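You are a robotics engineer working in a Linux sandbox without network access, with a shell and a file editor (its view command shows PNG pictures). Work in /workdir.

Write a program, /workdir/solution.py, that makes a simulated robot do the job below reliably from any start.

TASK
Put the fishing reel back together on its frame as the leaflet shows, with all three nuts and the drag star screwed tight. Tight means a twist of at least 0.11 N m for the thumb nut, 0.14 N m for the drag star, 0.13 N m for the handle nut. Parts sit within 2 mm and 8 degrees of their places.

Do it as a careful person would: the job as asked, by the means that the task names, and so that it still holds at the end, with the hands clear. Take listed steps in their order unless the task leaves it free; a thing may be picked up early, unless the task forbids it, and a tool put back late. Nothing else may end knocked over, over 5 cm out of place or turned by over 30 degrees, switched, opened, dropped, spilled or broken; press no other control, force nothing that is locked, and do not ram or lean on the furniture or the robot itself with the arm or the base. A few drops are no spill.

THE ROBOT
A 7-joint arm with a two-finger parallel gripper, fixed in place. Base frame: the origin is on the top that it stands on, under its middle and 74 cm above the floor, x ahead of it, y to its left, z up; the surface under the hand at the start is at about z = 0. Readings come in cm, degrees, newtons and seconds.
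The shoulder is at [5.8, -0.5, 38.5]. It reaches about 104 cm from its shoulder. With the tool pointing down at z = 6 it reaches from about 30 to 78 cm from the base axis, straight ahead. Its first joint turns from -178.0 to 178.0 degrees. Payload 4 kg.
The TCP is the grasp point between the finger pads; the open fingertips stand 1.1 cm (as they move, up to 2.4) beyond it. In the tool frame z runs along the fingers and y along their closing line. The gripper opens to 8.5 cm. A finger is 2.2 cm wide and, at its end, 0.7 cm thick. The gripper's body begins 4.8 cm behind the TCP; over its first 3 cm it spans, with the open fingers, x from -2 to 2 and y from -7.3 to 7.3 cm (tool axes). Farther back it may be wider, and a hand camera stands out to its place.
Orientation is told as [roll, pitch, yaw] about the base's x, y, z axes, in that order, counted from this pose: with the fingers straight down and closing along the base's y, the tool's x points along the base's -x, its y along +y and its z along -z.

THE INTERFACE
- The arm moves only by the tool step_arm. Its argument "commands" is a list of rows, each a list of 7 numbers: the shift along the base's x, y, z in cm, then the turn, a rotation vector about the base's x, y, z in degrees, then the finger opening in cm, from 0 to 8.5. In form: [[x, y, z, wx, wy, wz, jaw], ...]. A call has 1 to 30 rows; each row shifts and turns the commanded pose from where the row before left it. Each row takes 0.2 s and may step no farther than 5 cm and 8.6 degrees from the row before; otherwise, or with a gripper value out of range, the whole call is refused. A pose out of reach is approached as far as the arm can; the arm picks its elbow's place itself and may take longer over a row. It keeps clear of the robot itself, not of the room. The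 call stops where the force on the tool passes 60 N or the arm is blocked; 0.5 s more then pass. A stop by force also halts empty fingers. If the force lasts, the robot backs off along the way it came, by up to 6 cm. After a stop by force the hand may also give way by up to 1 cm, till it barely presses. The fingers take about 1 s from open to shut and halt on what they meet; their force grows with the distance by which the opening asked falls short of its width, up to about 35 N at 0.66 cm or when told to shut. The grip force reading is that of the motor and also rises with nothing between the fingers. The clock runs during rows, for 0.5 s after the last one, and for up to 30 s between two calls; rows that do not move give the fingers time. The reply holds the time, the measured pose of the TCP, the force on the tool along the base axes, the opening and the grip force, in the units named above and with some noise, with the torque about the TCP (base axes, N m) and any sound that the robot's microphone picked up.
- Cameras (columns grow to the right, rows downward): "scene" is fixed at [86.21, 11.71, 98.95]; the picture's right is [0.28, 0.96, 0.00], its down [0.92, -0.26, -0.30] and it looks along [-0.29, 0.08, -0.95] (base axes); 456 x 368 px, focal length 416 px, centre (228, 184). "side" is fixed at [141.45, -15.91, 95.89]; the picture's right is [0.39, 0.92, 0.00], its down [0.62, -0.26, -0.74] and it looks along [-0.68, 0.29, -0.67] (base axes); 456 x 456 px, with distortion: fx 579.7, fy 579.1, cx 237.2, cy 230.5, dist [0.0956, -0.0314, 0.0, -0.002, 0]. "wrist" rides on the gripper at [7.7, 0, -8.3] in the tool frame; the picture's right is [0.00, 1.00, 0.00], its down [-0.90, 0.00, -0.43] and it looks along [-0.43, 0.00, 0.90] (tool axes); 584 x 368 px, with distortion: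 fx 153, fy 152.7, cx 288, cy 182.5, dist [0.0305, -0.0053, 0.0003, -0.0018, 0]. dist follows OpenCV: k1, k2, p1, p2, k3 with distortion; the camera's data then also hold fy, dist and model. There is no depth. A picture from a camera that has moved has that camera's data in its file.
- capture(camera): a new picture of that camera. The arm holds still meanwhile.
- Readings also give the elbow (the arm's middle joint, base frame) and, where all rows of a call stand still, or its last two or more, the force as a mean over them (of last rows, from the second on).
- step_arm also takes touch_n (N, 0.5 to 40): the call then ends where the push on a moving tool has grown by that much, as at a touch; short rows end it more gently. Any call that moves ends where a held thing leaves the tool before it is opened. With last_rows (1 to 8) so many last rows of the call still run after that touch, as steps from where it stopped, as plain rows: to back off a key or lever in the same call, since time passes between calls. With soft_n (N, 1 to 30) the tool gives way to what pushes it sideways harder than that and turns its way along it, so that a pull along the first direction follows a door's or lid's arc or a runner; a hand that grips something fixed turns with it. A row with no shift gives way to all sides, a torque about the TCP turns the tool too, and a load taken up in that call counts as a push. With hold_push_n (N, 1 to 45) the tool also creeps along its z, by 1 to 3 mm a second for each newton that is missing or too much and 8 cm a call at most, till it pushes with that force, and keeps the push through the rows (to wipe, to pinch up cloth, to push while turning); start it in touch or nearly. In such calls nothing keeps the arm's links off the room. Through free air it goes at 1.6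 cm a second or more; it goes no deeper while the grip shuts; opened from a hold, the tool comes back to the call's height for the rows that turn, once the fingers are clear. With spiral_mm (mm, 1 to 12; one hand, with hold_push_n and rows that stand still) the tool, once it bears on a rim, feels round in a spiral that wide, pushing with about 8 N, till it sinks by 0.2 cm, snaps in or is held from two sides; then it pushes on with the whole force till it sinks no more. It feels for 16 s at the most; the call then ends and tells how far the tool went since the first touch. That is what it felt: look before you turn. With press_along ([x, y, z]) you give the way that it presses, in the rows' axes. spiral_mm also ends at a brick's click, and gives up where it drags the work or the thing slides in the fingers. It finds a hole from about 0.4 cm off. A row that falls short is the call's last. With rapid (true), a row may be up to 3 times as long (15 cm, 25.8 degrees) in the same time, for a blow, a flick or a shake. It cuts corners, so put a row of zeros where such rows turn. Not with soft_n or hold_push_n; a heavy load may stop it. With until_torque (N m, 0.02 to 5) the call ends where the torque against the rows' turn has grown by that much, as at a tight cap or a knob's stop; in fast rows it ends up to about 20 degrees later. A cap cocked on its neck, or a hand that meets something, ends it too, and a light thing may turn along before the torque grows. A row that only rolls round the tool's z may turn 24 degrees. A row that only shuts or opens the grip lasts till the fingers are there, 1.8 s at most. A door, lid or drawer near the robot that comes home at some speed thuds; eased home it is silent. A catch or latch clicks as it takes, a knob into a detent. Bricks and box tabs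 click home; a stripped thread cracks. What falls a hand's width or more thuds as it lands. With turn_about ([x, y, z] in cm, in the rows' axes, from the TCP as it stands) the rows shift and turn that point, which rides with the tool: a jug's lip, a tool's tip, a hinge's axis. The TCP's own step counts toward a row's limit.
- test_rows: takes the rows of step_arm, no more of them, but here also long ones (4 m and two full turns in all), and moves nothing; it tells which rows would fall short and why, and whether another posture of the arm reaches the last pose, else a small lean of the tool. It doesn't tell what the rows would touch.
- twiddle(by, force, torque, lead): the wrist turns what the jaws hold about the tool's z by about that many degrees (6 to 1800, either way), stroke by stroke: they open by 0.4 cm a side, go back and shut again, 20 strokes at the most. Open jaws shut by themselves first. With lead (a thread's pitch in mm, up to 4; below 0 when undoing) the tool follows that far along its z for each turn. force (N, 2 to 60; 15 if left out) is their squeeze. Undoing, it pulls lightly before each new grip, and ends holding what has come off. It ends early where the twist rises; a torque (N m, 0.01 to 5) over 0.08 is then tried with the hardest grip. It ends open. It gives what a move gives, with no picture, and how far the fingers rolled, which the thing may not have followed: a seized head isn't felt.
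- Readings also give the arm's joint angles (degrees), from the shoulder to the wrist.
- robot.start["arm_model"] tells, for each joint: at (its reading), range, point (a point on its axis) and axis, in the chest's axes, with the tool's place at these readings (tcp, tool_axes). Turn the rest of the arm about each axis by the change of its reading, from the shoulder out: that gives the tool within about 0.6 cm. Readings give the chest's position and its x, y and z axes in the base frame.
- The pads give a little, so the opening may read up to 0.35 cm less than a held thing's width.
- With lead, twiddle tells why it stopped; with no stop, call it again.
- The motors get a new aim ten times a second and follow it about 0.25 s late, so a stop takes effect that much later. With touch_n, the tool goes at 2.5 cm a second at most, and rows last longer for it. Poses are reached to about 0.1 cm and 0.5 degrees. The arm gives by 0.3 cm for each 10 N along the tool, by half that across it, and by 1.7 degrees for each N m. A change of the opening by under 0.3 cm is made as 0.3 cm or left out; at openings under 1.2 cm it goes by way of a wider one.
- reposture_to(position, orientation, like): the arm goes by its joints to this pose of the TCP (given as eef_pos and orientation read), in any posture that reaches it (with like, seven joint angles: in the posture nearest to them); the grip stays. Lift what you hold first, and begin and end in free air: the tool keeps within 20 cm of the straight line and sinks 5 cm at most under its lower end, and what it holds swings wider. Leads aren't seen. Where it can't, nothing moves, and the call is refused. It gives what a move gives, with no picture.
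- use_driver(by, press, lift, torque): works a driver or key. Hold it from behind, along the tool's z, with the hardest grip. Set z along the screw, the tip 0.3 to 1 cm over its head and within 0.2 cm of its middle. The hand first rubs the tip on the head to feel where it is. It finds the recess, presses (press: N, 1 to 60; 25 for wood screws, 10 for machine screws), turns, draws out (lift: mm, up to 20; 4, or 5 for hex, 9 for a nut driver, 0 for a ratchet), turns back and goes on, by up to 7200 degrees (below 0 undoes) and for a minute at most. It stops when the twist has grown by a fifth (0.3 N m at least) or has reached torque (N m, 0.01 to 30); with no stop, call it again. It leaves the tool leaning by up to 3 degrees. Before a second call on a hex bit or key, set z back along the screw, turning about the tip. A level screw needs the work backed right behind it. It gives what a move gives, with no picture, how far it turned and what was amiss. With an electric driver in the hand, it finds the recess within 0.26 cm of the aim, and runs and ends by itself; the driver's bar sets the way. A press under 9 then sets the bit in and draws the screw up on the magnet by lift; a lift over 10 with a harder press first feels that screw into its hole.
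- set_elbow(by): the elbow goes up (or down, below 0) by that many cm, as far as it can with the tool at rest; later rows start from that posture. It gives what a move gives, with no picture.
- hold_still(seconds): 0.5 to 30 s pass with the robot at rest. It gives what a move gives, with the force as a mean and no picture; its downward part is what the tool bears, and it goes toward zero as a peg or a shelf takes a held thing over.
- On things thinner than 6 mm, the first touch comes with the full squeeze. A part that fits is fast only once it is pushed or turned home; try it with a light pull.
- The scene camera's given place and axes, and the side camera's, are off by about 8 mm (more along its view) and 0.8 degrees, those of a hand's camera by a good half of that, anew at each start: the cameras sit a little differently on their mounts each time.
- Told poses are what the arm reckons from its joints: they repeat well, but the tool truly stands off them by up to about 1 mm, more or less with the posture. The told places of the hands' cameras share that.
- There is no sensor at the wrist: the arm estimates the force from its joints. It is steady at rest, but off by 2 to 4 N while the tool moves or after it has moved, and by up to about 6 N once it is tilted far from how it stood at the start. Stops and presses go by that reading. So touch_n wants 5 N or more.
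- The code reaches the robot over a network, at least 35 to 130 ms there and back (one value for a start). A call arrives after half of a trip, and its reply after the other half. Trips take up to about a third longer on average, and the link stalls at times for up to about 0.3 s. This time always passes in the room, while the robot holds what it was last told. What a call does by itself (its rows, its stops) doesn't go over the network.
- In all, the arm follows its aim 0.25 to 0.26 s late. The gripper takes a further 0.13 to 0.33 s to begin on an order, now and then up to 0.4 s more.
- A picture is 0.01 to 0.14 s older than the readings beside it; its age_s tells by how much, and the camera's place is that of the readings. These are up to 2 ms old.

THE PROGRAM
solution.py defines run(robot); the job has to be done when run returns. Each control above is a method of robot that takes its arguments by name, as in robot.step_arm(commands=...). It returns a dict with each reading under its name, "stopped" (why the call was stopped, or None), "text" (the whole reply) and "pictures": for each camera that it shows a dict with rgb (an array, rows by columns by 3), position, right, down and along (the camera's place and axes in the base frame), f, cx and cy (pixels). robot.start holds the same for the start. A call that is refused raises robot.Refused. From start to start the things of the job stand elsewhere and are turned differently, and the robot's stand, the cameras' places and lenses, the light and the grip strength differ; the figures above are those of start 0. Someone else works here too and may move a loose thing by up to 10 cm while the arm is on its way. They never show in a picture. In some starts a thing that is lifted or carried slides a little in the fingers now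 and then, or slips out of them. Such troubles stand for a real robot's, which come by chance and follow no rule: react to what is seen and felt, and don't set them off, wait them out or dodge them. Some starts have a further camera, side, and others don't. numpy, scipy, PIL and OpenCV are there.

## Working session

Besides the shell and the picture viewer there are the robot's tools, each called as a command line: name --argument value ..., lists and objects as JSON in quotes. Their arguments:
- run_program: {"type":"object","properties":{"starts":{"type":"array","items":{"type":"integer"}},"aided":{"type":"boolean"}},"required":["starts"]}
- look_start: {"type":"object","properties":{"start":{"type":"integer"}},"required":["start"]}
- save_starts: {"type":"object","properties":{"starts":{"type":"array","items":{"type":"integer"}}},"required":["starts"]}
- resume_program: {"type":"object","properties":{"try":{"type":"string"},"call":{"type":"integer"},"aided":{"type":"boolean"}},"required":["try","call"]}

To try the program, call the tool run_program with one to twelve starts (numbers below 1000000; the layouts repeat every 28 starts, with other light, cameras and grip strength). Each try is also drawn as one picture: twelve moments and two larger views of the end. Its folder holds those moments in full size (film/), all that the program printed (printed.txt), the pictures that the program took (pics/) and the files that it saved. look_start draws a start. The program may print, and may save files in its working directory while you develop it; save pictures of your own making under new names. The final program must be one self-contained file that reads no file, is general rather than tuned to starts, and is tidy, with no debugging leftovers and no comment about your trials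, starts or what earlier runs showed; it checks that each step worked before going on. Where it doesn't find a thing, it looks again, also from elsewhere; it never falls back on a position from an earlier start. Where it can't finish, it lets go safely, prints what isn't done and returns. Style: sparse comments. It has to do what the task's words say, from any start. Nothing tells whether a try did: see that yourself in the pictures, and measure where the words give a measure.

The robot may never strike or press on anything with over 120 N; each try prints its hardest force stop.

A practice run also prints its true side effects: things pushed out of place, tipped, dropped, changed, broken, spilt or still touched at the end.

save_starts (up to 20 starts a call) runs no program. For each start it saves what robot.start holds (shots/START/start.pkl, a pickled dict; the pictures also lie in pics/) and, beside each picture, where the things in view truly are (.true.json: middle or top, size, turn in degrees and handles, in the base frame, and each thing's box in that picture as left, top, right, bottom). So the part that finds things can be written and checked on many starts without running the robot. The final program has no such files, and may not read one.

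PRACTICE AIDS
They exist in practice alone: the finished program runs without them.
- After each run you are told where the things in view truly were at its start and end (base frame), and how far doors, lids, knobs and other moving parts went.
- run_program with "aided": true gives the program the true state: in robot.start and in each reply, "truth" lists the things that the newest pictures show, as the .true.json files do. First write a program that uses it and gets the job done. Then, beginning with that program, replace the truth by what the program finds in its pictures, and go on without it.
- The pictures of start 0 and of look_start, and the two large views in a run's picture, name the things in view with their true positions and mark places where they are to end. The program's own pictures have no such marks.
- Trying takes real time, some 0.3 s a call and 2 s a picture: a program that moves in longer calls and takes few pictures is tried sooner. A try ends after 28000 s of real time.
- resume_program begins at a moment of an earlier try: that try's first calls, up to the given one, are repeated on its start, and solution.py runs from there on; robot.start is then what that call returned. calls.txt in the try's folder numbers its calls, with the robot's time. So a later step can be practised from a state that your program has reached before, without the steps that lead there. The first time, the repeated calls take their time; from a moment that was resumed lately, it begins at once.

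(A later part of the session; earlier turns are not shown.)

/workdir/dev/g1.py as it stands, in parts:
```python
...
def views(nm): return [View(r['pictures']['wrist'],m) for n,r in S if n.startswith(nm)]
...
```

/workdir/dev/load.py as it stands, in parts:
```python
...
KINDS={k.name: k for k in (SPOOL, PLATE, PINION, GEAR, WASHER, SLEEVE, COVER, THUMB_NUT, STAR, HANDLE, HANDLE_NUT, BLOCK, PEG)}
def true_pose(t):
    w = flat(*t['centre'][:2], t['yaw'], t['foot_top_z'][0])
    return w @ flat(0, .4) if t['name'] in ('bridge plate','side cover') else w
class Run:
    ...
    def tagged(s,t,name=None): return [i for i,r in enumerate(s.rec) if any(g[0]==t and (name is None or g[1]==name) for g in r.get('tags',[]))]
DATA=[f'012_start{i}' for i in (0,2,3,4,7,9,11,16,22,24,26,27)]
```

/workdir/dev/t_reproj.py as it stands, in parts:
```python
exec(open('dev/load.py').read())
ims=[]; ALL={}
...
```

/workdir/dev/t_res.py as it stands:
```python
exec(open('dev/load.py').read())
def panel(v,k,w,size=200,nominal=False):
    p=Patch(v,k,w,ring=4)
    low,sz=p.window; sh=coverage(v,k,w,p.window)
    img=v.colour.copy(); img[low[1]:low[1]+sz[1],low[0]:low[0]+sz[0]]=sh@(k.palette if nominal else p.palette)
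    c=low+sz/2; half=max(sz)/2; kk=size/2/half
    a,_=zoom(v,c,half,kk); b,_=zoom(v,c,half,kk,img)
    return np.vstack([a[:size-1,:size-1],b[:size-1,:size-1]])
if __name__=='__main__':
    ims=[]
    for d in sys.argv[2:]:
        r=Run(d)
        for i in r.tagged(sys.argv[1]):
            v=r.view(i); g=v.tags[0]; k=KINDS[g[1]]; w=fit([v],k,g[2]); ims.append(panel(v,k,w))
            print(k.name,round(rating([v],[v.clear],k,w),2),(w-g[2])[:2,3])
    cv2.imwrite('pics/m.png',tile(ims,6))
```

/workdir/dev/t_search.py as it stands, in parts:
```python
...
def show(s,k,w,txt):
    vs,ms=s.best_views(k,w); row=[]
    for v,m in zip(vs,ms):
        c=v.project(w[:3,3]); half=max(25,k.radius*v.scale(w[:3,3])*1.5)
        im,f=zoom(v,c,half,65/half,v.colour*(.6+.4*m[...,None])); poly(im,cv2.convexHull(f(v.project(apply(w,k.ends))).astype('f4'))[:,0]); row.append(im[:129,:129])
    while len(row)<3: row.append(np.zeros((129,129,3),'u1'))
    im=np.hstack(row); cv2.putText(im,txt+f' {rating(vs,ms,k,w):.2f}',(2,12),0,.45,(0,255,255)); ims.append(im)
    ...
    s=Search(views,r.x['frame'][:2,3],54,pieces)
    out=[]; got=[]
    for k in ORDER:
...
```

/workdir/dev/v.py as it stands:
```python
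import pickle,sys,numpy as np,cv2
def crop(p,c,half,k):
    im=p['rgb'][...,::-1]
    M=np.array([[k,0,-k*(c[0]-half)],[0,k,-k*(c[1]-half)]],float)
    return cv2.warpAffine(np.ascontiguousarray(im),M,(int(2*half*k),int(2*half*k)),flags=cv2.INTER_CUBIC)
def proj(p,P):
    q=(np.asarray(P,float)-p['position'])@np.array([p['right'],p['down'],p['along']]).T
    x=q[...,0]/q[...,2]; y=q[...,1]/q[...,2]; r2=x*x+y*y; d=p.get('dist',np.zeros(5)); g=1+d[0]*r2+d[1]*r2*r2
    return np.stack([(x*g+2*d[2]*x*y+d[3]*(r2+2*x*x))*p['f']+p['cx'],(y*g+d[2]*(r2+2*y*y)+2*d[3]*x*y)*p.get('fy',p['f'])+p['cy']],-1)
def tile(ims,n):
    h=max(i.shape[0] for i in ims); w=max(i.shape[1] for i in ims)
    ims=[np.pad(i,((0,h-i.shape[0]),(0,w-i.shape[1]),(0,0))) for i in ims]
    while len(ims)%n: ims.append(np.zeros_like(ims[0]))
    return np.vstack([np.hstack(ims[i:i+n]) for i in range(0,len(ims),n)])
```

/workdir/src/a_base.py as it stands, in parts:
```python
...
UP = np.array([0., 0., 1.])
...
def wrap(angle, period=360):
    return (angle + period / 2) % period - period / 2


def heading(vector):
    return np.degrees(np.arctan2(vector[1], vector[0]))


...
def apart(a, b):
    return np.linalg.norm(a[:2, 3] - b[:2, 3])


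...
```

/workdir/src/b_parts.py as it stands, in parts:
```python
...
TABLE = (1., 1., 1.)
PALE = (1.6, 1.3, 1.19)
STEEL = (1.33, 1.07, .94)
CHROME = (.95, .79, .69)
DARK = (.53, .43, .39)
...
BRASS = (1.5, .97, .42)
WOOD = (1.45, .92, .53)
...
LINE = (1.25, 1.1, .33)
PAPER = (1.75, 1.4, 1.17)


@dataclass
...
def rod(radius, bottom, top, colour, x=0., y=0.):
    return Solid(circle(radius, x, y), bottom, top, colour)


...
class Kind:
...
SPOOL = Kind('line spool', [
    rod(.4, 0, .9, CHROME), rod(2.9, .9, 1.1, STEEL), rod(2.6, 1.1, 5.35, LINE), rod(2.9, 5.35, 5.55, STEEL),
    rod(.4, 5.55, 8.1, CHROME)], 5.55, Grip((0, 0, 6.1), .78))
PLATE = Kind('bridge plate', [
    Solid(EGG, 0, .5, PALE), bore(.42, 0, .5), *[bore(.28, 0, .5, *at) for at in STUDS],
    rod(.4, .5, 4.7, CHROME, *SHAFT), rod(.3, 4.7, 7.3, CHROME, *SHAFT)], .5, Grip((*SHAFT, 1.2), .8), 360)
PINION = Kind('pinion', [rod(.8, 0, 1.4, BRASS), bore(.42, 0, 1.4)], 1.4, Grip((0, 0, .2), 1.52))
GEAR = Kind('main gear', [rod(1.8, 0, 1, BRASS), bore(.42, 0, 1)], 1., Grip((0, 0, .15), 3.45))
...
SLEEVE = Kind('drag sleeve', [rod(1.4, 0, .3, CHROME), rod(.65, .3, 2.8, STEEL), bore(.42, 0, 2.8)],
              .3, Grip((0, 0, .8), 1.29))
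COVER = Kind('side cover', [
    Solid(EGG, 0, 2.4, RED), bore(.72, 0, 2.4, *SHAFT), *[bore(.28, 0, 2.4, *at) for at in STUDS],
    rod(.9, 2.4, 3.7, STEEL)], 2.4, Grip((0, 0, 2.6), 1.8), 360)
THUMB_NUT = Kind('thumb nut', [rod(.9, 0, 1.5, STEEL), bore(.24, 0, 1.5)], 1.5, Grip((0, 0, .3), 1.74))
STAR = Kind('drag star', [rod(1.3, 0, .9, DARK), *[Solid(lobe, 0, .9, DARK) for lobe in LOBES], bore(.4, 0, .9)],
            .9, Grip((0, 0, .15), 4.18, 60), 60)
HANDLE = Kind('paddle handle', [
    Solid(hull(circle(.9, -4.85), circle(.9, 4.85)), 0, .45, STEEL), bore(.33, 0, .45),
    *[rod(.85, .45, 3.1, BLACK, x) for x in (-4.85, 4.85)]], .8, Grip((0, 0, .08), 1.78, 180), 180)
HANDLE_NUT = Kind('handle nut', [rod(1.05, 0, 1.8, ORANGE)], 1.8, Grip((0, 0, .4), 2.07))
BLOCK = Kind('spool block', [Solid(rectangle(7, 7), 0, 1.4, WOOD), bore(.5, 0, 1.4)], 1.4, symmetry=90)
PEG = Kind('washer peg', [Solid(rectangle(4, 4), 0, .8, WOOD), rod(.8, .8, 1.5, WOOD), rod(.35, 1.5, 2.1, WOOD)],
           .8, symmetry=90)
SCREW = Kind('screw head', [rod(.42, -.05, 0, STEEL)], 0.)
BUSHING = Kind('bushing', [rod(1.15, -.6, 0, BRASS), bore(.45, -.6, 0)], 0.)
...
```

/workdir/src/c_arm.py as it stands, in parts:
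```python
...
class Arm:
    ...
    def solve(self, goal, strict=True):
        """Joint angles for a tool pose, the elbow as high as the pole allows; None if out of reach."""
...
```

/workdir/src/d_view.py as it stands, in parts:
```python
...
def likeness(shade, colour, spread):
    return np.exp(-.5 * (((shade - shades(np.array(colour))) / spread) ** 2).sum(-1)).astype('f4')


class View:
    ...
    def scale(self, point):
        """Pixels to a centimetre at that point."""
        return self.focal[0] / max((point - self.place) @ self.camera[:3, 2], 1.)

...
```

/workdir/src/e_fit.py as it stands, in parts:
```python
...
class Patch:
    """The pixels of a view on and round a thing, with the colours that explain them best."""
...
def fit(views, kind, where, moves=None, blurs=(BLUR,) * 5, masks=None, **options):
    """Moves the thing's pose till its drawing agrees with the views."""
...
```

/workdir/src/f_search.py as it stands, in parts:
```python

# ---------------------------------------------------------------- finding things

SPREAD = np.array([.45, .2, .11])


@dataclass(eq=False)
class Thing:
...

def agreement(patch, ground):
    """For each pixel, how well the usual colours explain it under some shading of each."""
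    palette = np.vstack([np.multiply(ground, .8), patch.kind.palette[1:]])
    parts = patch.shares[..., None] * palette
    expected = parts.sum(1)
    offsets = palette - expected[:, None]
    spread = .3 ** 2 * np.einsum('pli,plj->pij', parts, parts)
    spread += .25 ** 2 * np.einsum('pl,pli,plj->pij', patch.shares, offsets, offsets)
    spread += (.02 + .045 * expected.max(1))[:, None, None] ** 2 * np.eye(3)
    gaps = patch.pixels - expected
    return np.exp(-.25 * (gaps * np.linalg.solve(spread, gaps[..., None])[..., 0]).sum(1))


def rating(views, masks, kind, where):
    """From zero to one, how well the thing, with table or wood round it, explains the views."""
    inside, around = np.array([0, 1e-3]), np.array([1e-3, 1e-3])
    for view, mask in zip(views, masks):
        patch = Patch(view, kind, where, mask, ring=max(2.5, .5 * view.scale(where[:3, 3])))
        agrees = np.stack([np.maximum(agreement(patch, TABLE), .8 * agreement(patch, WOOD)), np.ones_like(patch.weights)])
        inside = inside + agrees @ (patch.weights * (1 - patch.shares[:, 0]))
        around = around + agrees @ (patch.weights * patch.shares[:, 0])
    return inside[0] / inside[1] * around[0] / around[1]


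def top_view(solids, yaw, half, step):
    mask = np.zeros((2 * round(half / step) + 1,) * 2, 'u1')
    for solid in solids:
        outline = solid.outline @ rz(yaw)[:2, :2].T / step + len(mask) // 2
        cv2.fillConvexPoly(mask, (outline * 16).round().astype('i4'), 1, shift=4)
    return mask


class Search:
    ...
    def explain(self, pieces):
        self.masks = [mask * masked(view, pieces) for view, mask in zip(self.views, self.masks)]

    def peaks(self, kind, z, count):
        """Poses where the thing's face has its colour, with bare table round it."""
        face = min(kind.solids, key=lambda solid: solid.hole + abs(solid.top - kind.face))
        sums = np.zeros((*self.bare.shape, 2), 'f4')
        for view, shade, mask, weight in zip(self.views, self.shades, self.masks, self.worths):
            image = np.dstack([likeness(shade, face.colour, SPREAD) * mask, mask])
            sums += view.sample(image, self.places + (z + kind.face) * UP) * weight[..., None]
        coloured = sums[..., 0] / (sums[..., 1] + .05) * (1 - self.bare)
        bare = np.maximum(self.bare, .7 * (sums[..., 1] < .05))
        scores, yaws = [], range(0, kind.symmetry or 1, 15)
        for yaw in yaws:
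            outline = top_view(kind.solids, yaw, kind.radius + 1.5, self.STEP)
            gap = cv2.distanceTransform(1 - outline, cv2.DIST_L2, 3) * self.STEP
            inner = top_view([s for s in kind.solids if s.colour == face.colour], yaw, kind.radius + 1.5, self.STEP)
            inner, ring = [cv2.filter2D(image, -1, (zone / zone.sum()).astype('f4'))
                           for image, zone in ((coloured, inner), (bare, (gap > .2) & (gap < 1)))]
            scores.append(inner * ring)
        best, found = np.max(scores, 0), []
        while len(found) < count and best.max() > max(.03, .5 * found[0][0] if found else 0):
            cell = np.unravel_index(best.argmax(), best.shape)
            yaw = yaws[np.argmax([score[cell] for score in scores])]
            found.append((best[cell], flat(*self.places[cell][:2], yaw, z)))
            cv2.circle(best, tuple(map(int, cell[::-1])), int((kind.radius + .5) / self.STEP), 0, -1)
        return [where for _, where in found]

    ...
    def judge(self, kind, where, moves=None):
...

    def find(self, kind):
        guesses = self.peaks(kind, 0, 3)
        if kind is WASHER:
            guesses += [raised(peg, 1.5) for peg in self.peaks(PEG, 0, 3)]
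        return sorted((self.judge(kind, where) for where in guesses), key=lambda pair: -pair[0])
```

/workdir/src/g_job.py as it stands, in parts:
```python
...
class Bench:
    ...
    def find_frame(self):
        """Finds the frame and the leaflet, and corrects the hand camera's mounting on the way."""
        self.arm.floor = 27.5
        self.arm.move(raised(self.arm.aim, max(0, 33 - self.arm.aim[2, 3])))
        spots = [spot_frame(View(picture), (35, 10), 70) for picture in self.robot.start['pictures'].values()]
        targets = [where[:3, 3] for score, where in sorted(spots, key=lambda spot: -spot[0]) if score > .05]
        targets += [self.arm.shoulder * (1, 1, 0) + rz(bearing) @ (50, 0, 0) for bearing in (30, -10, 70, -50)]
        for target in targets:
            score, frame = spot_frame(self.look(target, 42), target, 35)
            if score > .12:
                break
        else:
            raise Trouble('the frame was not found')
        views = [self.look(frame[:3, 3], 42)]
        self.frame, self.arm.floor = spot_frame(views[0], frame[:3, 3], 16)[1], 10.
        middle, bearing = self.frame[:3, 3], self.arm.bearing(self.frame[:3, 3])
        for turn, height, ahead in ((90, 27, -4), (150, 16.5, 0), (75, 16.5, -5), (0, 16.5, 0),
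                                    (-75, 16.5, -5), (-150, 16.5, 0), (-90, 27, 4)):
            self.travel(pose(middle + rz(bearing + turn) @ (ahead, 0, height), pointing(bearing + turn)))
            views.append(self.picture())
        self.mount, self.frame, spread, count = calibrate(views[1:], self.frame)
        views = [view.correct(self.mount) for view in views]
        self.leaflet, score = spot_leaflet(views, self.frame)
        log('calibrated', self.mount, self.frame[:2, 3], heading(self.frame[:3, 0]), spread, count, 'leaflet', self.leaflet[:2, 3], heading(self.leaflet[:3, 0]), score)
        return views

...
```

View /workdir/pics/m.png

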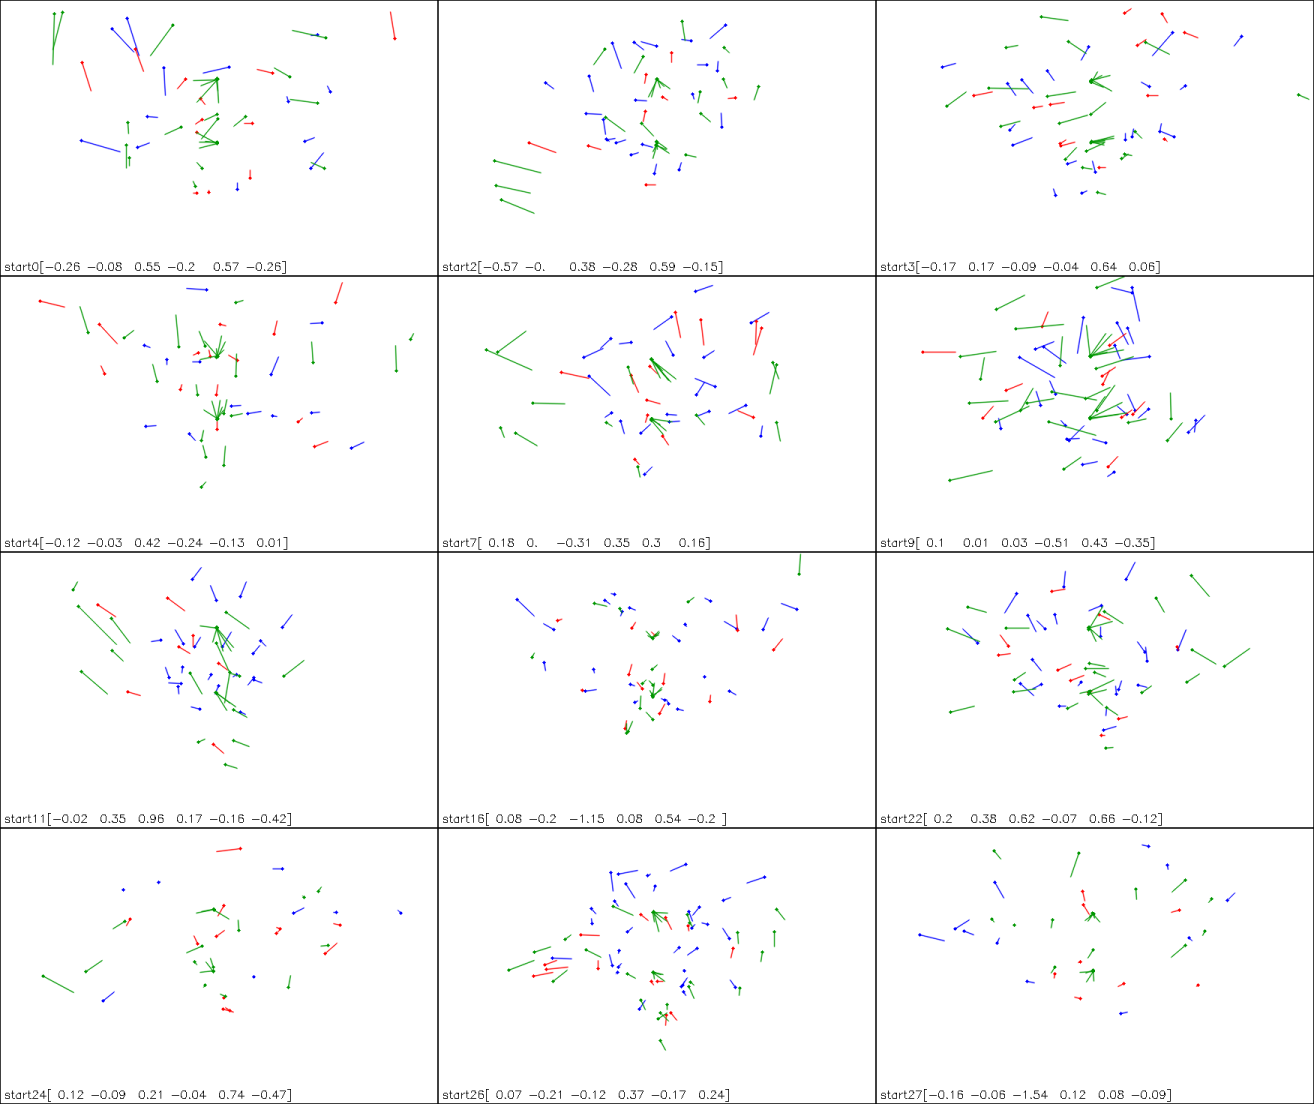

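```bash
cd /workdir; python - <<'E'
s=open('/workdir/src/f_search.py').read()
a=s.index("def agreement("); b=s.index("def top_view")
s=s[:a]+'''def agreement(patch, ground):
    """For each pixel, how well the usual colours explain it under some shading and gloss."""
    palette = np.vstack([np.multiply(ground, .8), patch.kind.palette[1:]])
    shiny = np.r_[0, np.repeat([colour in (STEEL, CHROME) for colour in patch.kind.colours], 2)]
    side = np.arange(len(palette)) % 2 == 0
    expected = patch.shares @ palette
    shares = patch.shares[..., None]
    doubts = np.hstack([shares * palette * (.3 + .2 * shiny[:, None]), shares * .3 * (shiny * side)[:, None] * TABLE,
                        (1 - shares[:, :1]) * .1 * np.array(PALE), .25 * np.sqrt(shares) * (palette - expected[:, None])])
    spread = np.einsum('pli,plj->pij', doubts, doubts) + (.02 + .04 * expected.max(1))[:, None, None] ** 2 * np.eye(3)
    gaps = patch.pixels - expected
    return np.exp(-.25 * (gaps * np.linalg.solve(spread, gaps[..., None])[..., 0]).sum(1))


def rating(views, masks, kind, where):
    """From zero to one, how well the thing, with table or wood round it, explains the views."""
    inside, around, seen = np.array([0, 1e-3]), np.array([1e-3, 1e-3]), 0.
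    for view, mask in zip(views, masks):
        patch = Patch(view, kind, where, mask, ring=max(2.5, .5 * view.scale(where[:3, 3])))
        agrees = np.maximum(agreement(patch, TABLE), .9 * agreement(patch, np.multiply(WOOD, .8)))
        agrees = np.stack([agrees, np.ones_like(agrees)])
        inside = inside + agrees @ (patch.weights * (1 - patch.shares[:, 0]))
        around = around + agrees @ (patch.weights * patch.shares[:, 0])
        seen = max(seen, patch.seen)
    return inside[0] / inside[1] * around[0] / around[1] * min(1, seen / .7)


'''+s[b:]
s=s.replace("likeness(shade, face.colour, SPREAD)","likeness(shade, face.colour, (.7 if face.colour in METALS else .45, .2, .11))")
s=s.replace("SPREAD = np.array([.45, .2, .11])\n\n\n","")
s=s.replace("colour in (STEEL, CHROME)","colour in METALS")
s=s.replace("max(.03, .5 * found[0][0] if found else 0)","max(.03, .35 * found[0][0] if found else 0)")
a=s.index("    def find(")
s=s[:a]+'''    def candidates(self, kind):
        return sorted((self.judge(kind, where) for where in self.peaks(kind, 0, 4)), key=lambda pair: -pair[0])

    def assign(self, kinds):
        """Yields the kinds with their poses and ratings, the surest first, each on what the others left."""
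        kinds, options = list(kinds), {}
        while kinds:
            for kind in kinds:
                if kind not in options:
                    options[kind] = self.candidates(kind)
            ranked = [(found[0][0] + .03 * kind.radius, index) for index, kind in enumerate(kinds)
                      if (found := options[kind]) and found[0][0] > FAIR]
            if not ranked:
                return
            kind = kinds.pop(max(ranked)[1])
            score, where = options[kind][0]
            yield kind, where, score
            self.explain(Thing(kind, where).pieces)
            for other, found in list(options.items()):
                options[other] = [pair for pair in found if apart(pair[1], where) > kind.radius + .3]
                if found and not options[other]:
                    del options[other]
'''
s=s.replace("# ---------------------------------------------------------------- finding things\n\n","# ---------------------------------------------------------------- finding things\n\nFAIR = .35\n\n\n")
open('/workdir/src/f_search.py','w').write(s)
s=open('/workdir/src/b_parts.py').read()
s=s.replace("PAPER = (1.75, 1.4, 1.17)\n","PAPER = (1.75, 1.4, 1.17)\nMETALS = STEEL, CHROME\n")
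s=s.replace("SCREW = Kind(","""PEGGED = Kind('washer on its peg', PEG.solids + [rod(1.4, 1.5, 1.8, DARK)], .8, symmetry=90)
SCREW = Kind(""")
open('/workdir/src/b_parts.py','w').write(s)
s=open('/workdir/dev/t_search.py').read()
a=s.index("    out=[]; got=[]")
s=s[:a]+'''    out=[]; T=[t for t in T if t['name'] in KINDS and t['name']!='drag washer']
    for k,w,sc in s.assign([COVER,SPOOL,PLATE,BLOCK,HANDLE,STAR,GEAR,PEGGED,HANDLE_NUT,PINION,SLEEVE,THUMB_NUT,THUMB_NUT]):
        name='washer peg' if k is PEGGED else k.name
        t=min([t for t in T if t['name']==name],key=lambda t:apart(true_pose(t),w),default=None); tp=true_pose(t) if t else np.eye(4)
        e=apart(tp,w); ey=wrap(heading(w[:3,0])-heading(tp[:3,0]),k.symmetry) if k.symmetry else 0
        if e<1: T.remove(t)
        else: show(s,k,w,d[9:]+' false '+k.name)
        out.append(f"{k.name.split()[-1]} {sc:.2f}"+(f' ERR {e:.2f} {ey:.0f}' if e>.4 or abs(ey)>5 else ''))
    for t in T: show(s,KINDS[t['name']],true_pose(t),d[9:]+' missed '+t['name']); out.append('MISSED '+t['name'])
    print(d[4:],f'{time.time()-t0:.0f}s',' | '.join(out),flush=True)
if ims: cv2.imwrite('pics/m.png',tile(ims,3))
'''
open('/workdir/dev/t_search.py','w').write(s)
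E
rm -f pics/m.png; python dev/t_search.py
```

```text
start0 12s plate 0.71 | block 0.67 | cover 0.66 | star 0.74 | handle 0.63 | spool 0.71 | sleeve 0.66 | nut 0.70 | nut 0.67 | peg 0.60 | gear 0.63 | nut 0.57 | pinion 0.41
start2 15s plate 0.88 | handle 0.73 | star 0.79 | block 0.68 | sleeve 0.76 | gear 0.67 | nut 0.69 | peg 0.59 | nut 0.63 | spool 0.51 | cover 0.44 | pinion 0.46 | MISSED thumb nut
start3 14s plate 0.77 | handle 0.74 | sleeve 0.80 | cover 0.68 | block 0.69 | nut 0.80 | star 0.76 | spool 0.67 | gear 0.67 | peg 0.61 | nut 0.64 | nut 0.59 | pinion 0.48
start4 12s plate 0.79 | cover 0.71 | block 0.71 | handle 0.68 | sleeve 0.80 | spool 0.73 | star 0.69 | nut 0.63 | nut 0.76 | peg 0.56 | nut 0.61 | gear 0.57 | pinion 0.52
start7 17s plate 0.76 | sleeve 0.84 | cover 0.67 | handle 0.64 | block 0.66 | spool 0.70 | star 0.68 | nut 0.66 | peg 0.59 | gear 0.60 | nut 0.56 | pinion 0.55 | MISSED thumb nut
start9 15s handle 0.77 | plate 0.78 | block 0.66 | sleeve 0.74 | cover 0.58 | spool 0.64 | star 0.65 | gear 0.66 | peg 0.55 | nut 0.47 | nut 0.81 | pinion 0.43 | nut 0.36
start11 14s plate 0.83 | block 0.69 | handle 0.64 | sleeve 0.76 | cover 0.64 | star 0.69 | gear 0.70 | spool 0.67 | peg 0.62 | nut 0.59 | nut 0.52 | nut 0.62 | pinion 0.45
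start16 15s plate 0.83 | handle 0.70 | star 0.73 | block 0.64 | spool 0.65 | sleeve 0.68 | nut 0.68 | cover 0.55 | gear 0.64 | peg 0.56 | nut 0.58 | nut 0.54 | pinion 0.52
start22 13s plate 0.78 | handle 0.68 | block 0.69 | sleeve 0.78 | cover 0.65 | star 0.70 | peg 0.60 | spool 0.53 | gear 0.50 | nut 0.52 | MISSED pinion | MISSED thumb nut | MISSED thumb nut
start24 16s plate 0.79 | handle 0.77 | sleeve 0.81 | block 0.67 | gear 0.68 | nut 0.70 | star 0.64 | peg 0.62 | spool 0.60 | cover 0.53 | nut 0.65 | nut 0.53 | pinion 0.47
start26 15s plate 0.82 | block 0.72 | cover 0.66 | star 0.75 | sleeve 0.76 | nut 0.78 | handle 0.56 | spool 0.63 | nut 0.81 | nut 0.65 | gear 0.56 | peg 0.46 | pinion 0.42
start27 12s plate 0.83 | handle 0.73 | star 0.76 | block 0.68 | spool 0.70 | sleeve 0.72 | nut 0.74 | nut 0.69 | cover 0.53 | peg 0.57 | gear 0.55 | pinion 0.53 | nut 0.46 ERR 0.69 0
```

```bash
cd /workdir; ls -la pics/m.png; sed -n 1,200p src/f_search.py | tail -60
```

```text
-rw-r--r-- 1 agent agent 270930 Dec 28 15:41 pics/m.png
        sums = np.zeros((*self.bare.shape, 2), 'f4')
        for view, shade, mask, weight in zip(self.views, self.shades, self.masks, self.worths):
            image = np.dstack([likeness(shade, face.colour, (.7 if face.colour in METALS else .45, .2, .11)) * mask, mask])
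            sums += view.sample(image, self.places + (z + kind.face) * UP) * weight[..., None]
        coloured = sums[..., 0] / (sums[..., 1] + .05) * (1 - self.bare)
        bare = np.maximum(self.bare, .7 * (sums[..., 1] < .05))
        scores, yaws = [], range(0, kind.symmetry or 1, 15)
        for yaw in yaws:
            outline = top_view(kind.solids, yaw, kind.radius + 1.5, self.STEP)
            gap = cv2.distanceTransform(1 - outline, cv2.DIST_L2, 3) * self.STEP
            inner = top_view([s for s in kind.solids if s.colour == face.colour], yaw, kind.radius + 1.5, self.STEP)
            inner, ring = [cv2.filter2D(image, -1, (zone / zone.sum()).astype('f4'))
                           for image, zone in ((coloured, inner), (bare, (gap > .2) & (gap < 1)))]
            scores.append(inner * ring)
        best, found = np.max(scores, 0), []
        while len(found) < count and best.max() > max(.03, .35 * found[0][0] if found else 0):
            cell = np.unravel_index(best.argmax(), best.shape)
            yaw = yaws[np.argmax([score[cell] for score in scores])]
            found.append((best[cell], flat(*self.places[cell][:2], yaw, z)))
            cv2.circle(best, tuple(map(int, cell[::-1])), int((kind.radius + .5) / self.STEP), 0, -1)
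        return [where for _, where in found]

    def best_views(self, kind, where, count=3):
        cloud = apply(where, kind.cloud)[None]
        values = [worth(view, where[:3, 3]) * view.sample(mask, cloud).mean() ** 2
                  for view, mask in zip(self.views, self.masks)]
        order = [index for index in np.argsort(values)[::-1][:count] if values[index] > .02]
        return [self.views[index] for index in order], [self.masks[index] for index in order]

    def judge(self, kind, where, moves=None):
        views, masks = self.best_views(kind, where)
        turns = range(0, 360, 45) if kind.symmetry == 360 else [0]
        guesses = [nudged(where, (0, -.4, 0, 0, 0, turn)) @ flat(0, .4) for turn in turns] if len(turns) > 1 else [where]
        results = [fit(views[:1], kind, guess, moves, (2, 1.5, 1.2, 1), masks) for guess in guesses]
        where = max(results, key=lambda result: rating(views[:1], masks, kind, result))
        where = fit(views, kind, where, moves, (1.2, 1, BLUR, BLUR), masks)
        return rating(views, masks, kind, where), where

    def candidates(self, kind):
        return sorted((self.judge(kind, where) for where in self.peaks(kind, 0, 4)), key=lambda pair: -pair[0])

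    def assign(self, kinds):
        """Yields the kinds with their poses and ratings, the surest first, each on what the others left."""
        kinds, options = list(kinds), {}
        while kinds:
            for kind in kinds:
                if kind not in options:
                    options[kind] = self.candidates(kind)
            ranked = [(found[0][0] + .03 * kind.radius, index) for index, kind in enumerate(kinds)
                      if (found := options[kind]) and found[0][0] > FAIR]
            if not ranked:
                return
            kind = kinds.pop(max(ranked)[1])
            score, where = options[kind][0]
            yield kind, where, score
            self.explain(Thing(kind, where).pieces)
            for other, found in list(options.items()):
                options[other] = [pair for pair in found if apart(pair[1], where) > kind.radius + .3]
                if found and not options[other]:
                    del options[other]
```

View /workdir/pics/m.png

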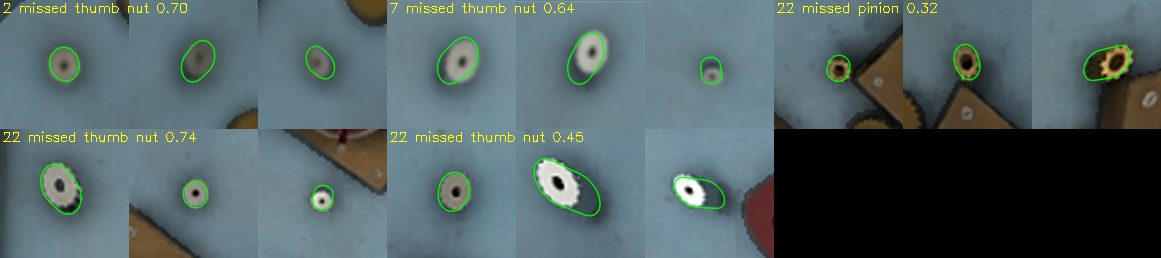

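```bash
cd /workdir; python - <<'E'
s=open('/workdir/src/f_search.py').read()
a=s.index("    def assign(")
s=s[:a]+'''    def assign(self, kinds):
        """Yields the kinds with their poses and ratings, the surest first, each on what the others left."""
        kinds = list(kinds)
        while kinds:
            options = [(score + .03 * kind.radius, score, kind, self.fitted)
                       for kind in dict.fromkeys(kinds) for score, self.fitted in self.candidates(kind) if score > FAIR]
            taken = []
            for _, score, kind, where in sorted(options, key=lambda option: -option[0]):
                if kind in kinds and all(apart(where, thing.pose) > thing.kind.radius + .3 for thing in taken):
                    kinds.remove(kind)
                    taken.append(Thing(kind, where))
                    yield kind, where, score
            if not taken:
                return
            self.explain([piece for thing in taken for piece in thing.pieces])
'''
s=s.replace("self.fitted)\n","where)\n").replace("score, self.fitted in","score, where in")
s=s.replace("* (1 - self.bare)","* (1.3 - self.bare)").replace("FAIR = .35","FAIR = .32")
s=s.replace("def peaks(self, kind, z, count):","def peaks(self, kind, count=4):").replace("(z + kind.face) * UP","kind.face * UP").replace("[:2], yaw, z)))","[:2], yaw)))").replace("self.peaks(kind, 0, 4)","self.peaks(kind)")
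open('/workdir/src/f_search.py','w').write(s)
s=open('/workdir/src/b_parts.py').read()
s=s.replace("METALS = STEEL, CHROME","METALS = STEEL, CHROME, BRASS")
open('/workdir/src/b_parts.py','w').write(s)
E
rm -f pics/m.png; python dev/t_search.py; python - <<'E'
import pickle,numpy as np
L=pickle.load(open('/workdir/dev/layouts.pkl','rb'))
print(type(L), (list(L.items())[0] if isinstance(L,dict) else L[0]).__repr__()[:600])
E
```

```text
start0 11s plate 0.71 | block 0.67 | cover 0.66 | star 0.74 | handle 0.63 | spool 0.71 | gear 0.69 | sleeve 0.66 | nut 0.57 | nut 0.70 | nut 0.67 | peg 0.60 | pinion 0.53
start2 13s plate 0.88 | handle 0.73 | star 0.79 | block 0.68 | sleeve 0.76 | gear 0.72 | nut 0.63 | spool 0.51 | cover 0.44 | nut 0.70 | nut 0.69 | peg 0.59 | pinion 0.52
start3 13s plate 0.77 | handle 0.74 | sleeve 0.80 | cover 0.68 | block 0.69 | star 0.76 | gear 0.74 | spool 0.67 | nut 0.59 | nut 0.80 | peg 0.61 | nut 0.64 | pinion 0.58
start4 12s plate 0.79 | cover 0.71 | block 0.71 | handle 0.68 | sleeve 0.80 | spool 0.73 | star 0.69 | gear 0.65 | nut 0.61 | nut 0.76 | nut 0.63 | peg 0.56 | pinion 0.60
start7 14s plate 0.76 | sleeve 0.84 | cover 0.67 | handle 0.64 | block 0.66 | spool 0.70 | star 0.68 | gear 0.66 | nut 0.66 | nut 0.56 | nut 0.76 | peg 0.59 | pinion 0.63
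start9 13s handle 0.77 | plate 0.78 | block 0.66 | sleeve 0.74 | gear 0.71 | cover 0.58 | spool 0.64 | star 0.65 | nut 0.36 | nut 0.81 | peg 0.55 | pinion 0.50 | nut 0.48
start11 13s plate 0.83 | block 0.69 | handle 0.64 | gear 0.75 | sleeve 0.76 | cover 0.64 | star 0.69 | spool 0.67 | nut 0.59 | nut 0.52 | peg 0.62 | nut 0.62 | pinion 0.57
start16 15s plate 0.83 | handle 0.70 | star 0.73 | block 0.64 | spool 0.65 | gear 0.68 | sleeve 0.68 | cover 0.55 | nut 0.58 | nut 0.68 | peg 0.56 | pinion 0.62 | nut 0.54
start22 13s plate 0.78 | handle 0.68 | block 0.69 | sleeve 0.78 | cover 0.65 | star 0.70 | gear 0.57 | spool 0.53 | nut 0.52 | nut 0.78 | peg 0.60 | nut 0.48 | pinion 0.43
start24 14s plate 0.79 | handle 0.77 | sleeve 0.81 | block 0.67 | gear 0.74 | star 0.64 | spool 0.60 | cover 0.53 | nut 0.65 | nut 0.70 | peg 0.62 | nut 0.53 | pinion 0.52
start26 14s plate 0.82 | block 0.72 | cover 0.66 | star 0.75 | sleeve 0.76 | spool 0.63 | nut 0.65 | gear 0.60 | nut 0.81 | nut 0.78 | handle 0.56 | peg 0.52 | pinion 0.53
start27 12s plate 0.83 | handle 0.73 | star 0.76 | block 0.68 | spool 0.70 | sleeve 0.72 | nut 0.69 | gear 0.65 | cover 0.53 | nut 0.74 | peg 0.57 | pinion 0.62 | nut 0.58
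<class 'dict'> (0, (array([[ 1. ,  0. ,  0. , 50. ],
       [ 0. ,  1. ,  0. , 29.5],
       [ 0. ,  0. ,  1. ,  0. ],
       [ 0. ,  0. ,  0. ,  1. ]]), [{'name': 'line spool', 'centre': [50.5, 41.7, 4.1], 'size': [5.8, 5.8, 8.1], 'yaw': 149.0, 'tilt': 0, 'foot_top_z': [0.0, 8.1], 'box': [292, 121, 319, 150]}, {'name': 'bridge plate', 'centre': [42.1, -0.6, 3.7], 'size': [8.8, 9.6, 7.3], 'yaw': -93.0, 'tilt': 0, 'foot_top_z': [0.0, 7.3], 'box': [119, 137, 153, 172]}, {'name': 'pinion', 'centre': [22.5, 18.6, 0.7], 'size': [1.6, 1.5, 1.4], 'yaw': 43.0, 'tilt': 0, 'foot_top_z': [0.0, 1.4], 'box': [185, 66, 19
```

```bash
cd /workdir; python - <<'E'
exec(open('dev/load.py').read())
L=pickle.load(open('/workdir/dev/layouts.pkl','rb'))
for i,(f,T) in L.items():
    print(i,[(t['name'][-6:],t['foot_top_z'][0],t['tilt']) for t in T if (t['foot_top_z'][0]>0.05 and not (t['name']=='drag washer' and t['foot_top_z'][0]==1.5)) or t['tilt']>1 or (t['name']=='drag washer' and t['foot_top_z'][0]!=1.5)],end='; ')
print()
# what moved, and when
for d in DATA:
    r=Run(d); seen={}
    for i,x in enumerate(r.rec):
        names={}
        for t in x['truth']:
            n=t['name']
            if n=='thumb nut' or n=='leaflet': continue
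            if n in seen and np.linalg.norm(np.subtract(seen[n][0]['centre'],t['centre']))>.5: print(d,n,seen[n][0]['centre'],'->',t['centre'],t['tilt'],t['yaw']-seen[n][0]['yaw'],'pic',seen[n][1],i,[g[:2] for g in r.rec[i-1].get('tags',[])],[g[:2] for g in x.get('tags',[])])
            seen[n]=t,i
E
```

```text
0 []; 1 []; 2 []; 3 []; 4 []; 5 []; 6 []; 7 []; 8 []; 9 []; 10 []; 11 []; 12 []; 13 []; 14 []; 15 []; 16 []; 17 []; 18 []; 19 [(' spool', 0.5, 0)]; 20 []; 21 []; 22 []; 23 []; 24 []; 25 []; 26 []; 27 []; 
012_start4 drag sleeve [45.3, -12.6, 1.4] -> [39.5, -12.4, 1.4] 0 -8.0 pic 25 26 [('look', 'drag sleeve')] [('pre', 'drag sleeve')]
012_start16 line spool [44.9, 45.5, 4.1] -> [36.4, 49.7, 4.0] 17 -1.0 pic 15 16 [('look', 'line spool')] [('pre', 'line spool')]
012_start27 drag star [50.1, -11.1, 0.5] -> [46.9, -16.2, 0.5] 0 10.0 pic 35 36 [('look', 'drag star')] [('pre', 'drag star')]
012_start27 drag star [46.9, -16.2, 0.5] -> [45.2, -19.2, 0.5] 0 -2.0 pic 36 37 [('pre', 'drag star')] [('look', 'handle nut')]
```

```bash
cd /workdir; sed -n 1,200p dev/exp_asm.py | head -150; tail -30 runs/011_start19/printed.txt | cut -c1-260
```

```text
import sys; sys.path.insert(0,'/workdir/dev')
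from xlib import *
LOG=open('log.txt','w')
def log(*a): print(*a,file=LOG,flush=True)
def run(robot):
    a=A(robot); k=Kin(robot.start)
    T={}
    for t in robot.start['truth']: T[t['name']+('2' if t['name'] in T else '')]=t
    F=np.array([39.95,34.0])
    def tr(r,n):
        return [(t['centre'],t['foot_top_z'],t['yaw'],t['tilt']) for t in r['truth'] if t['name']==n.strip('2')]
    def pick(n,xy,w,ztip,cam,tilt=0):
        R=down(cam,tilt); pad=np.r_[xy,ztip+1.1*abs(np.sin(np.radians(tilt)))]
        p=pad-R[:,2]*tip(w)
        if tilt: p=p+R[:,0]*.8*np.sign(tilt)
        swing(a,k,[p[0],p[1],26],R); jaw(a,min(8.5,w+1.2))
        a.go(p+[0,0,4],R); a.shot(n+':pre'); a.go(p,R,step=1); log(n,'down',brief(a.last))
        jaw(a,0); log(n,'grip',brief(a.last))
        a.go(p+[0,0,2],step=1); r=a.shot(n+':held'); log(n,'lift',brief(a.last),tr(r,n))
        a.go([p[0],p[1],26])
        return p-np.r_[xy,0]
    def put(n,xy,off,z0,z1,R,w,rel=True):
        p=np.r_[xy,0]+off
        swing(a,k,[p[0],p[1],26],R); a.go(p+[0,0,z0+.6+2*(n=='side cover')],R); r=a.shot(n+':over'); log(n,'over',brief(a.last),tr(r,n))
        a.go(p+[0,0,z1-.5],R,step=.4,touch_n=8); log(n,'touch foot',round(a.last['eef_pos'][2]-off[2],2),brief(a.last))
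        for i in range(2):
            if a.last['eef_pos'][2]-off[2]>z1+.45:
                a.last=robot.step_arm(commands=[[0,0,0,0,0,0,0]]*3,hold_push_n=10,spiral_mm=4,press_along=[0,0,-1]); a.sync(); log(n,'spiral foot',round(a.last['eef_pos'][2]-off[2],2),brief(a.last))
                if a.last['eef_pos'][2]-off[2]>z1+.45:
                    a.go([a.p[0],a.p[1],off[2]+z1-.5],step=.4,touch_n=8); log(n,'touch foot',round(a.last['eef_pos'][2]-off[2],2),brief(a.last))
        r=a.shot(n+':in'); log(n,'in',tr(r,n))
        if rel:
            jaw(a,w+.8); a.go([a.p[0],a.p[1],26]); r=a.shot(n+':done'); log(n,'done',tr(r,n))
    try:
        a.go([a.p[0],a.p[1]-5,30])
        n='line spool'; c=T[n]['centre'][:2]; off=pick(n,c,.7,6.5,60); off[2]-=.5; put(n,F,off,9,2.5,down(0),.7)
        n='bridge plate'; t=T[n]; c=loc(t['centre'],t['yaw'],(0,-2.4)); off=pick(n,c,.7,1.2,t['yaw']); put(n,F+[0,-2.8],off,12.5,8.2,down(0),.7)
        n='pinion'; off=pick(n,T[n]['centre'][:2],1.6,.2,0); put(n,F,off,10.5,8.6,down(90),1.6)
        n='main gear'; off=pick(n,T[n]['centre'][:2],3.6,.2,0); put(n,F+[0,-2.8],off,15.5,8.6,down(90),3.6)
        n='drag washer'; c=T[n]['centre'][:2]; az=azim(c); off=pick(n,c,2.8,.9,az,-25); R=down(90,-25); off=Rz(90-az)@off; off[2]-=1.5; put(n,F+[0,-2.8],off,15.5,9.6,R,2.8)
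        n='drag sleeve'; off=pick(n,T[n]['centre'][:2],1.2,.8,0); put(n,F+[0,-2.8],off,15.5,9.9,down(90),1.2)
        n='side cover'; t=T[n]; c=loc(t['centre'],t['yaw'],(0,.4)); off=pick(n,c,1.7,2.6,t['yaw']-180); put(n,F,off,15.5-2.,8.6,down(180),1.7)
    finally:
        a.save('shots.pkl')
```

```bash
cd /workdir; grep -h -i -E "twid|strok|rolled" runs/0{09,10,11}_start19/{log,printed,calls}.txt 2>/dev/null | cut -c1-420 | head -40; ls runs/010_start19 runs/011_start19
```

```text
thumb nut tw t339.8 p[43.38, 34.67, 15.75] o[-0.2, -0.2, 89.8] F[-1.6, -0.7, -0.3] T[0.15, -0.25, 0.04] w2.63 g0.1 ['mean force: [-1.28, -0.55, -0.04]', 'fingers rolled: 360.0', 'strokes: 3'] [63.6, 46.9, 34.9, 93.3, -32.9, 50.2, -106.0]
thumb nut tw t372.0 p[43.32, 34.81, 15.92] o[-0.4, -0.1, 90.3] F[-0.3, -2.2, 1.4] T[0.44, -0.04, 0.0] w2.63 g0.0 ['mean force: [-0.26, -2.13, 1.4]', 'fingers rolled: 360.0', 'strokes: 3'] [61.1, 45.5, 29.9, 93.1, -28.1, 48.6, -109.6]
thumb nut tw t404.1 p[43.16, 34.86, 16.04] o[-1.0, -0.2, 90.3] F[1.3, -0.6, 1.6] T[0.22, 0.16, 0.11] w2.63 g0.0 ['mean force: [1.39, -0.54, 2.18]', 'fingers rolled: 360.0', 'strokes: 3'] [60.9, 44.9, 28.7, 93.7, -26.8, 47.5, -110.8]
thumb nut tw t423.9 p[43.23, 34.86, 15.72] o[0.1, 0.9, -150.0] F[-0.6, -1.1, 0.1] T[0.19, -0.15, -0.03] w0.0 g28.6 ['mean force: [-0.54, -1.02, 0.11]', 'fingers rolled: 60.0', 'strokes: 1', 'stopped: the grip shut on nothing'] [40.8, 43.2, -3.9, 92.8, 4.3, 43.3, -16.7]
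thumb nut2 tw t504.8 p[36.49, 34.55, 14.54] o[0.2, -0.9, 20.3] F[-0.2, -0.2, 2.3] T[0.14, -0.13, -0.07] w2.63 g0.1 ['mean force: [-0.25, -0.33, 2.28]', 'fingers rolled: 970.0', 'strokes: 6'] [78.6, 47.6, 47.5, 105.0, -46.8, 48.2, -167.1]
thumb nut2 tw t576.5 p[36.47, 34.58, 14.44] o[-0.4, -0.9, 19.9] F[-1.7, -0.6, -0.2] T[0.12, -0.33, 0.07] w2.63 g0.0 ['mean force: [-1.73, -0.72, -0.2]', 'fingers rolled: 900.0', 'strokes: 6'] [78.8, 47.8, 47.3, 104.7, -46.0, 48.0, -168.6]
drag star tw t626.6 p[40.01, 31.22, 15.68] o[0.3, -0.3, 90.2] F[-0.2, -1.7, 0.1] T[0.26, -0.14, 0.13] w6.14 g0.0 ['mean force: [-0.19, -1.73, 0.16]', 'fingers rolled: 360.0', 'strokes: 3'] [65.8, 43.2, 36.7, 103.2, -35.4, 45.8, -100.7]
drag star tw t660.4 p[40.01, 31.23, 15.7] o[0.1, -1.0, 90.4] F[1.0, -2.3, -0.9] T[0.34, 0.08, 0.04] w6.14 g0.0 ['mean force: [0.81, -2.35, -0.74]', 'fingers rolled: 360.0', 'strokes: 3'] [62.0, 41.4, 30.7, 103.7, -31.1, 42.9, -104.0]
drag star tw t703.7 p[39.88, 31.24, 15.67] o[-0.7, -0.3, 151.8] F[-1.9, -2.3, 0.7] T[0.38, -0.35, 0.08] w6.14 g0.0 ['mean force: [-1.67, -2.14, 0.75]', 'fingers rolled: 323.0', 'strokes: 4', 'stopped: the twist at the wrist rose to the torque asked for'] [50.4, 38.9, 12.4, 103.4, -13.4, 38.6, -58.4]
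148 339.8 s twiddle
150 372.0 s twiddle
152 404.1 s twiddle
154 423.9 s twiddle
170 504.8 s twiddle
172 576.5 s twiddle
188 626.6 s twiddle
190 660.4 s twiddle
192 703.7 s twiddle
drag star tw t353.3 p[39.94, 31.22, 16.13] o[-0.3, 0.0, 164.9] F[-0.6, -0.3, 0.2] T[0.22, -0.08, 0.0] w6.1 g0.0 ['mean force: [-0.47, -0.4, 0.23]', 'fingers rolled: 279.0', 'strokes: 4', 'stopped: the twist at the wrist rose to the torque asked for'] [56.3, 39.4, 21.1, 103.1, -20.6, 41.1, -39.0]
handle nut tw t459.8 p[39.81, 31.12, 17.56] o[-0.2, -0.3, 150.6] F[-1.0, -1.2, -0.8] T[0.32, -0.17, -0.08] w3.11 g0.1 ['mean force: [-0.68, -1.18, -0.75]', 'fingers rolled: 834.0', 'strokes: 7', 'stopped: the twist at the wrist rose to the torque asked for'] [52.9, 37.2, 16.0, 102.5, -14.9, 42.3, -58.3]
148 353.3 s twiddle
179 459.8 s twiddle
runs/010_start19:
calls.txt
film
film.png
log.txt
pics
printed.txt
shots.pkl
solution.py

runs/011_start19:
calls.txt
film
film.png
log.txt
pics
printed.txt
shots.pkl
solution.py
```

```bash
cd /workdir; rm -f pics/m.png; cat > dev/t_lp.py <<'E'
exec(open('dev/load.py').read())
from t_res import panel
S={}; ims=[]
for d in DATA:
    r=Run(d)
    for i in r.tagged('pre'):
        a,b=r.view(i-1),r.view(i); g=b.tags[0]; k=KINDS[g[1]]
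        wa=fit([a],k,g[2],blurs=(1.5,1,1,.85,.85,.85)); wb=fit([b],k,wa,blurs=(1.5,1,1,.85,.85,.85))
        e=(wb[:3,3]-wa[:3,3])@b.tool[:3,:3]; ey=wrap(heading(wb[:3,0])-heading(wa[:3,0]))
        ra,rb=rating([a],[a.clear],k,wa),rating([b],[b.clear],k,wb)
        if b.tool[2,2]<-.99 and rb>.15: S.setdefault(k.name,[]).append([e[0],e[1],ey,ra,rb,Patch(b,k,wb).seen])
        else: print(d,k.name,b.tool[2,2].round(2),e,round(ra,2),round(rb,2))
        if d==DATA[2]: ims.append(panel(b,k,wb))
for k,a in S.items():
    a=np.array(a); print(f'{k:14}',len(a),'mean',a.mean(0)[:3],'sd',a.std(0)[:3],'min',a.min(0)[3:])
cv2.imwrite('pics/m.png',tile(ims,6))
E
python dev/t_lp.py
```

```text
012_start0 pinion -0.98 [-0.024 -0.059  0.005] 0.64 0.58
012_start0 paddle handle -0.76 [-0.027 -0.038 -0.023] 0.71 0.74
012_start0 thumb nut -0.94 [ 0.014 -0.028  0.005] 0.75 0.69
012_start0 drag star -0.99 [0.091 0.021 0.016] 0.68 0.72
012_start2 drag washer -0.98 [-0.058  0.074  0.011] 0.58 0.58
012_start2 drag sleeve -0.99 [-0.007  0.028 -0.001] 0.76 0.76
012_start2 paddle handle -0.94 [-0.031 -0.019 -0.011] 0.72 0.7
012_start2 thumb nut -0.77 [-0.002  0.03  -0.002] 0.51 0.56
012_start2 drag star -0.87 [-0.021  0.019 -0.012] 0.76 0.74
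012_start3 bridge plate -0.94 [-0.015 -0.006 -0.005] 0.83 0.85
012_start3 main gear -0.94 [0.037 0.007 0.013] 0.77 0.75
012_start3 drag washer -0.87 [ 0.014 -0.008  0.008] 0.58 0.6
012_start4 drag sleeve -1.0 [-0.234  0.351  0.001] 0.76 0.04
012_start7 drag washer -0.99 [-0.016  0.017  0.003] 0.61 0.6
012_start7 side cover -0.94 [ 0.024 -0.     0.009] 0.75 0.73
012_start7 paddle handle -0.99 [0.068 0.01  0.012] 0.74 0.74
012_start9 paddle handle -0.87 [0.007 0.026 0.004] 0.75 0.74
012_start9 thumb nut -0.94 [0.005 0.032 0.002] 0.82 0.67
012_start9 drag star -0.99 [0.061 0.056 0.011] 0.76 0.74
012_start11 line spool -0.98 [-0.099  0.012  0.018] 0.81 0.71
012_start11 pinion -0.99 [ 0.012 -0.031  0.002] 0.68 0.63
012_start11 paddle handle -0.64 [0.015 0.076 0.018] 0.73 0.73
012_start16 line spool -1.0 [ 0.57  -0.231  0.003] 0.71 0.08
012_start16 paddle handle -0.94 [-0.004  0.037 -0.001] 0.65 0.64
012_start16 thumb nut -0.94 [0.031 0.029 0.011] 0.78 0.68
012_start16 handle nut -0.87 [-0.019  0.012 -0.011] 0.63 0.62
012_start22 thumb nut -0.94 [0.045 0.009 0.016] 0.74 0.63
012_start24 bridge plate -0.94 [ 0.01  -0.007 -0.004] 0.83 0.71
012_start24 pinion -0.98 [ 0.011 -0.01  -0.002] 0.39 0.4
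012_start24 paddle handle -0.94 [ 0.266 -0.063 -0.097] 0.68 0.74
012_start24 thumb nut -0.87 [-0.003 -0.058  0.002] 0.53 0.39
012_start24 drag star -0.87 [ 0.089 -0.025 -0.051] 0.59 0.63
012_start27 line spool -0.99 [-0.11  -0.022 -0.019] 0.78 0.67
012_start27 bridge plate -0.76 [-0.086  0.019 -0.072] 0.93 0.9
012_start27 drag washer -0.87 [-0.016 -0.002 -0.009] 0.55 0.52
012_start27 drag star -1.0 [ 0.091 -0.425 -0.001] 0.71 0.01
line spool     9 mean [-0.062  0.023  0.   ] sd [0.035 0.042 0.   ] min [0.721 0.629 0.91 ]
bridge plate   9 mean [ 0.    -0.002  0.032] sd [0.067 0.022 0.269] min [0.738 0.726 0.704]
main gear      11 mean [0.016 0.007 0.   ] sd [0.022 0.021 0.   ] min [0.537 0.546 1.   ]
drag washer    8 mean [-0.008  0.007  0.   ] sd [0.035 0.022 0.   ] min [0.556 0.544 1.   ]
drag sleeve    10 mean [0.031 0.014 0.   ] sd [0.046 0.031 0.   ] min [0.605 0.728 1.   ]
side cover     11 mean [0.057 0.002 0.116] sd [0.04  0.031 0.395] min [0.488 0.516 0.882]
handle nut     9 mean [0.187 0.011 0.   ] sd [0.02  0.031 0.   ] min [0.438 0.541 1.   ]
pinion         8 mean [0.022 0.005 0.   ] sd [0.038 0.039 0.   ] min [0.467 0.347 1.   ]
thumb nut      16 mean [-0.011  0.006  0.   ] sd [0.028 0.021 0.   ] min [0.544 0.49  1.   ]
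paddle handle  4 mean [-0.005  0.009  0.058] sd [0.064 0.022 0.307] min [0.639 0.686 1.   ]
drag star      6 mean [ 0.065 -0.002  0.338] sd [0.032 0.019 0.299] min [0.688 0.703 1.   ]
```

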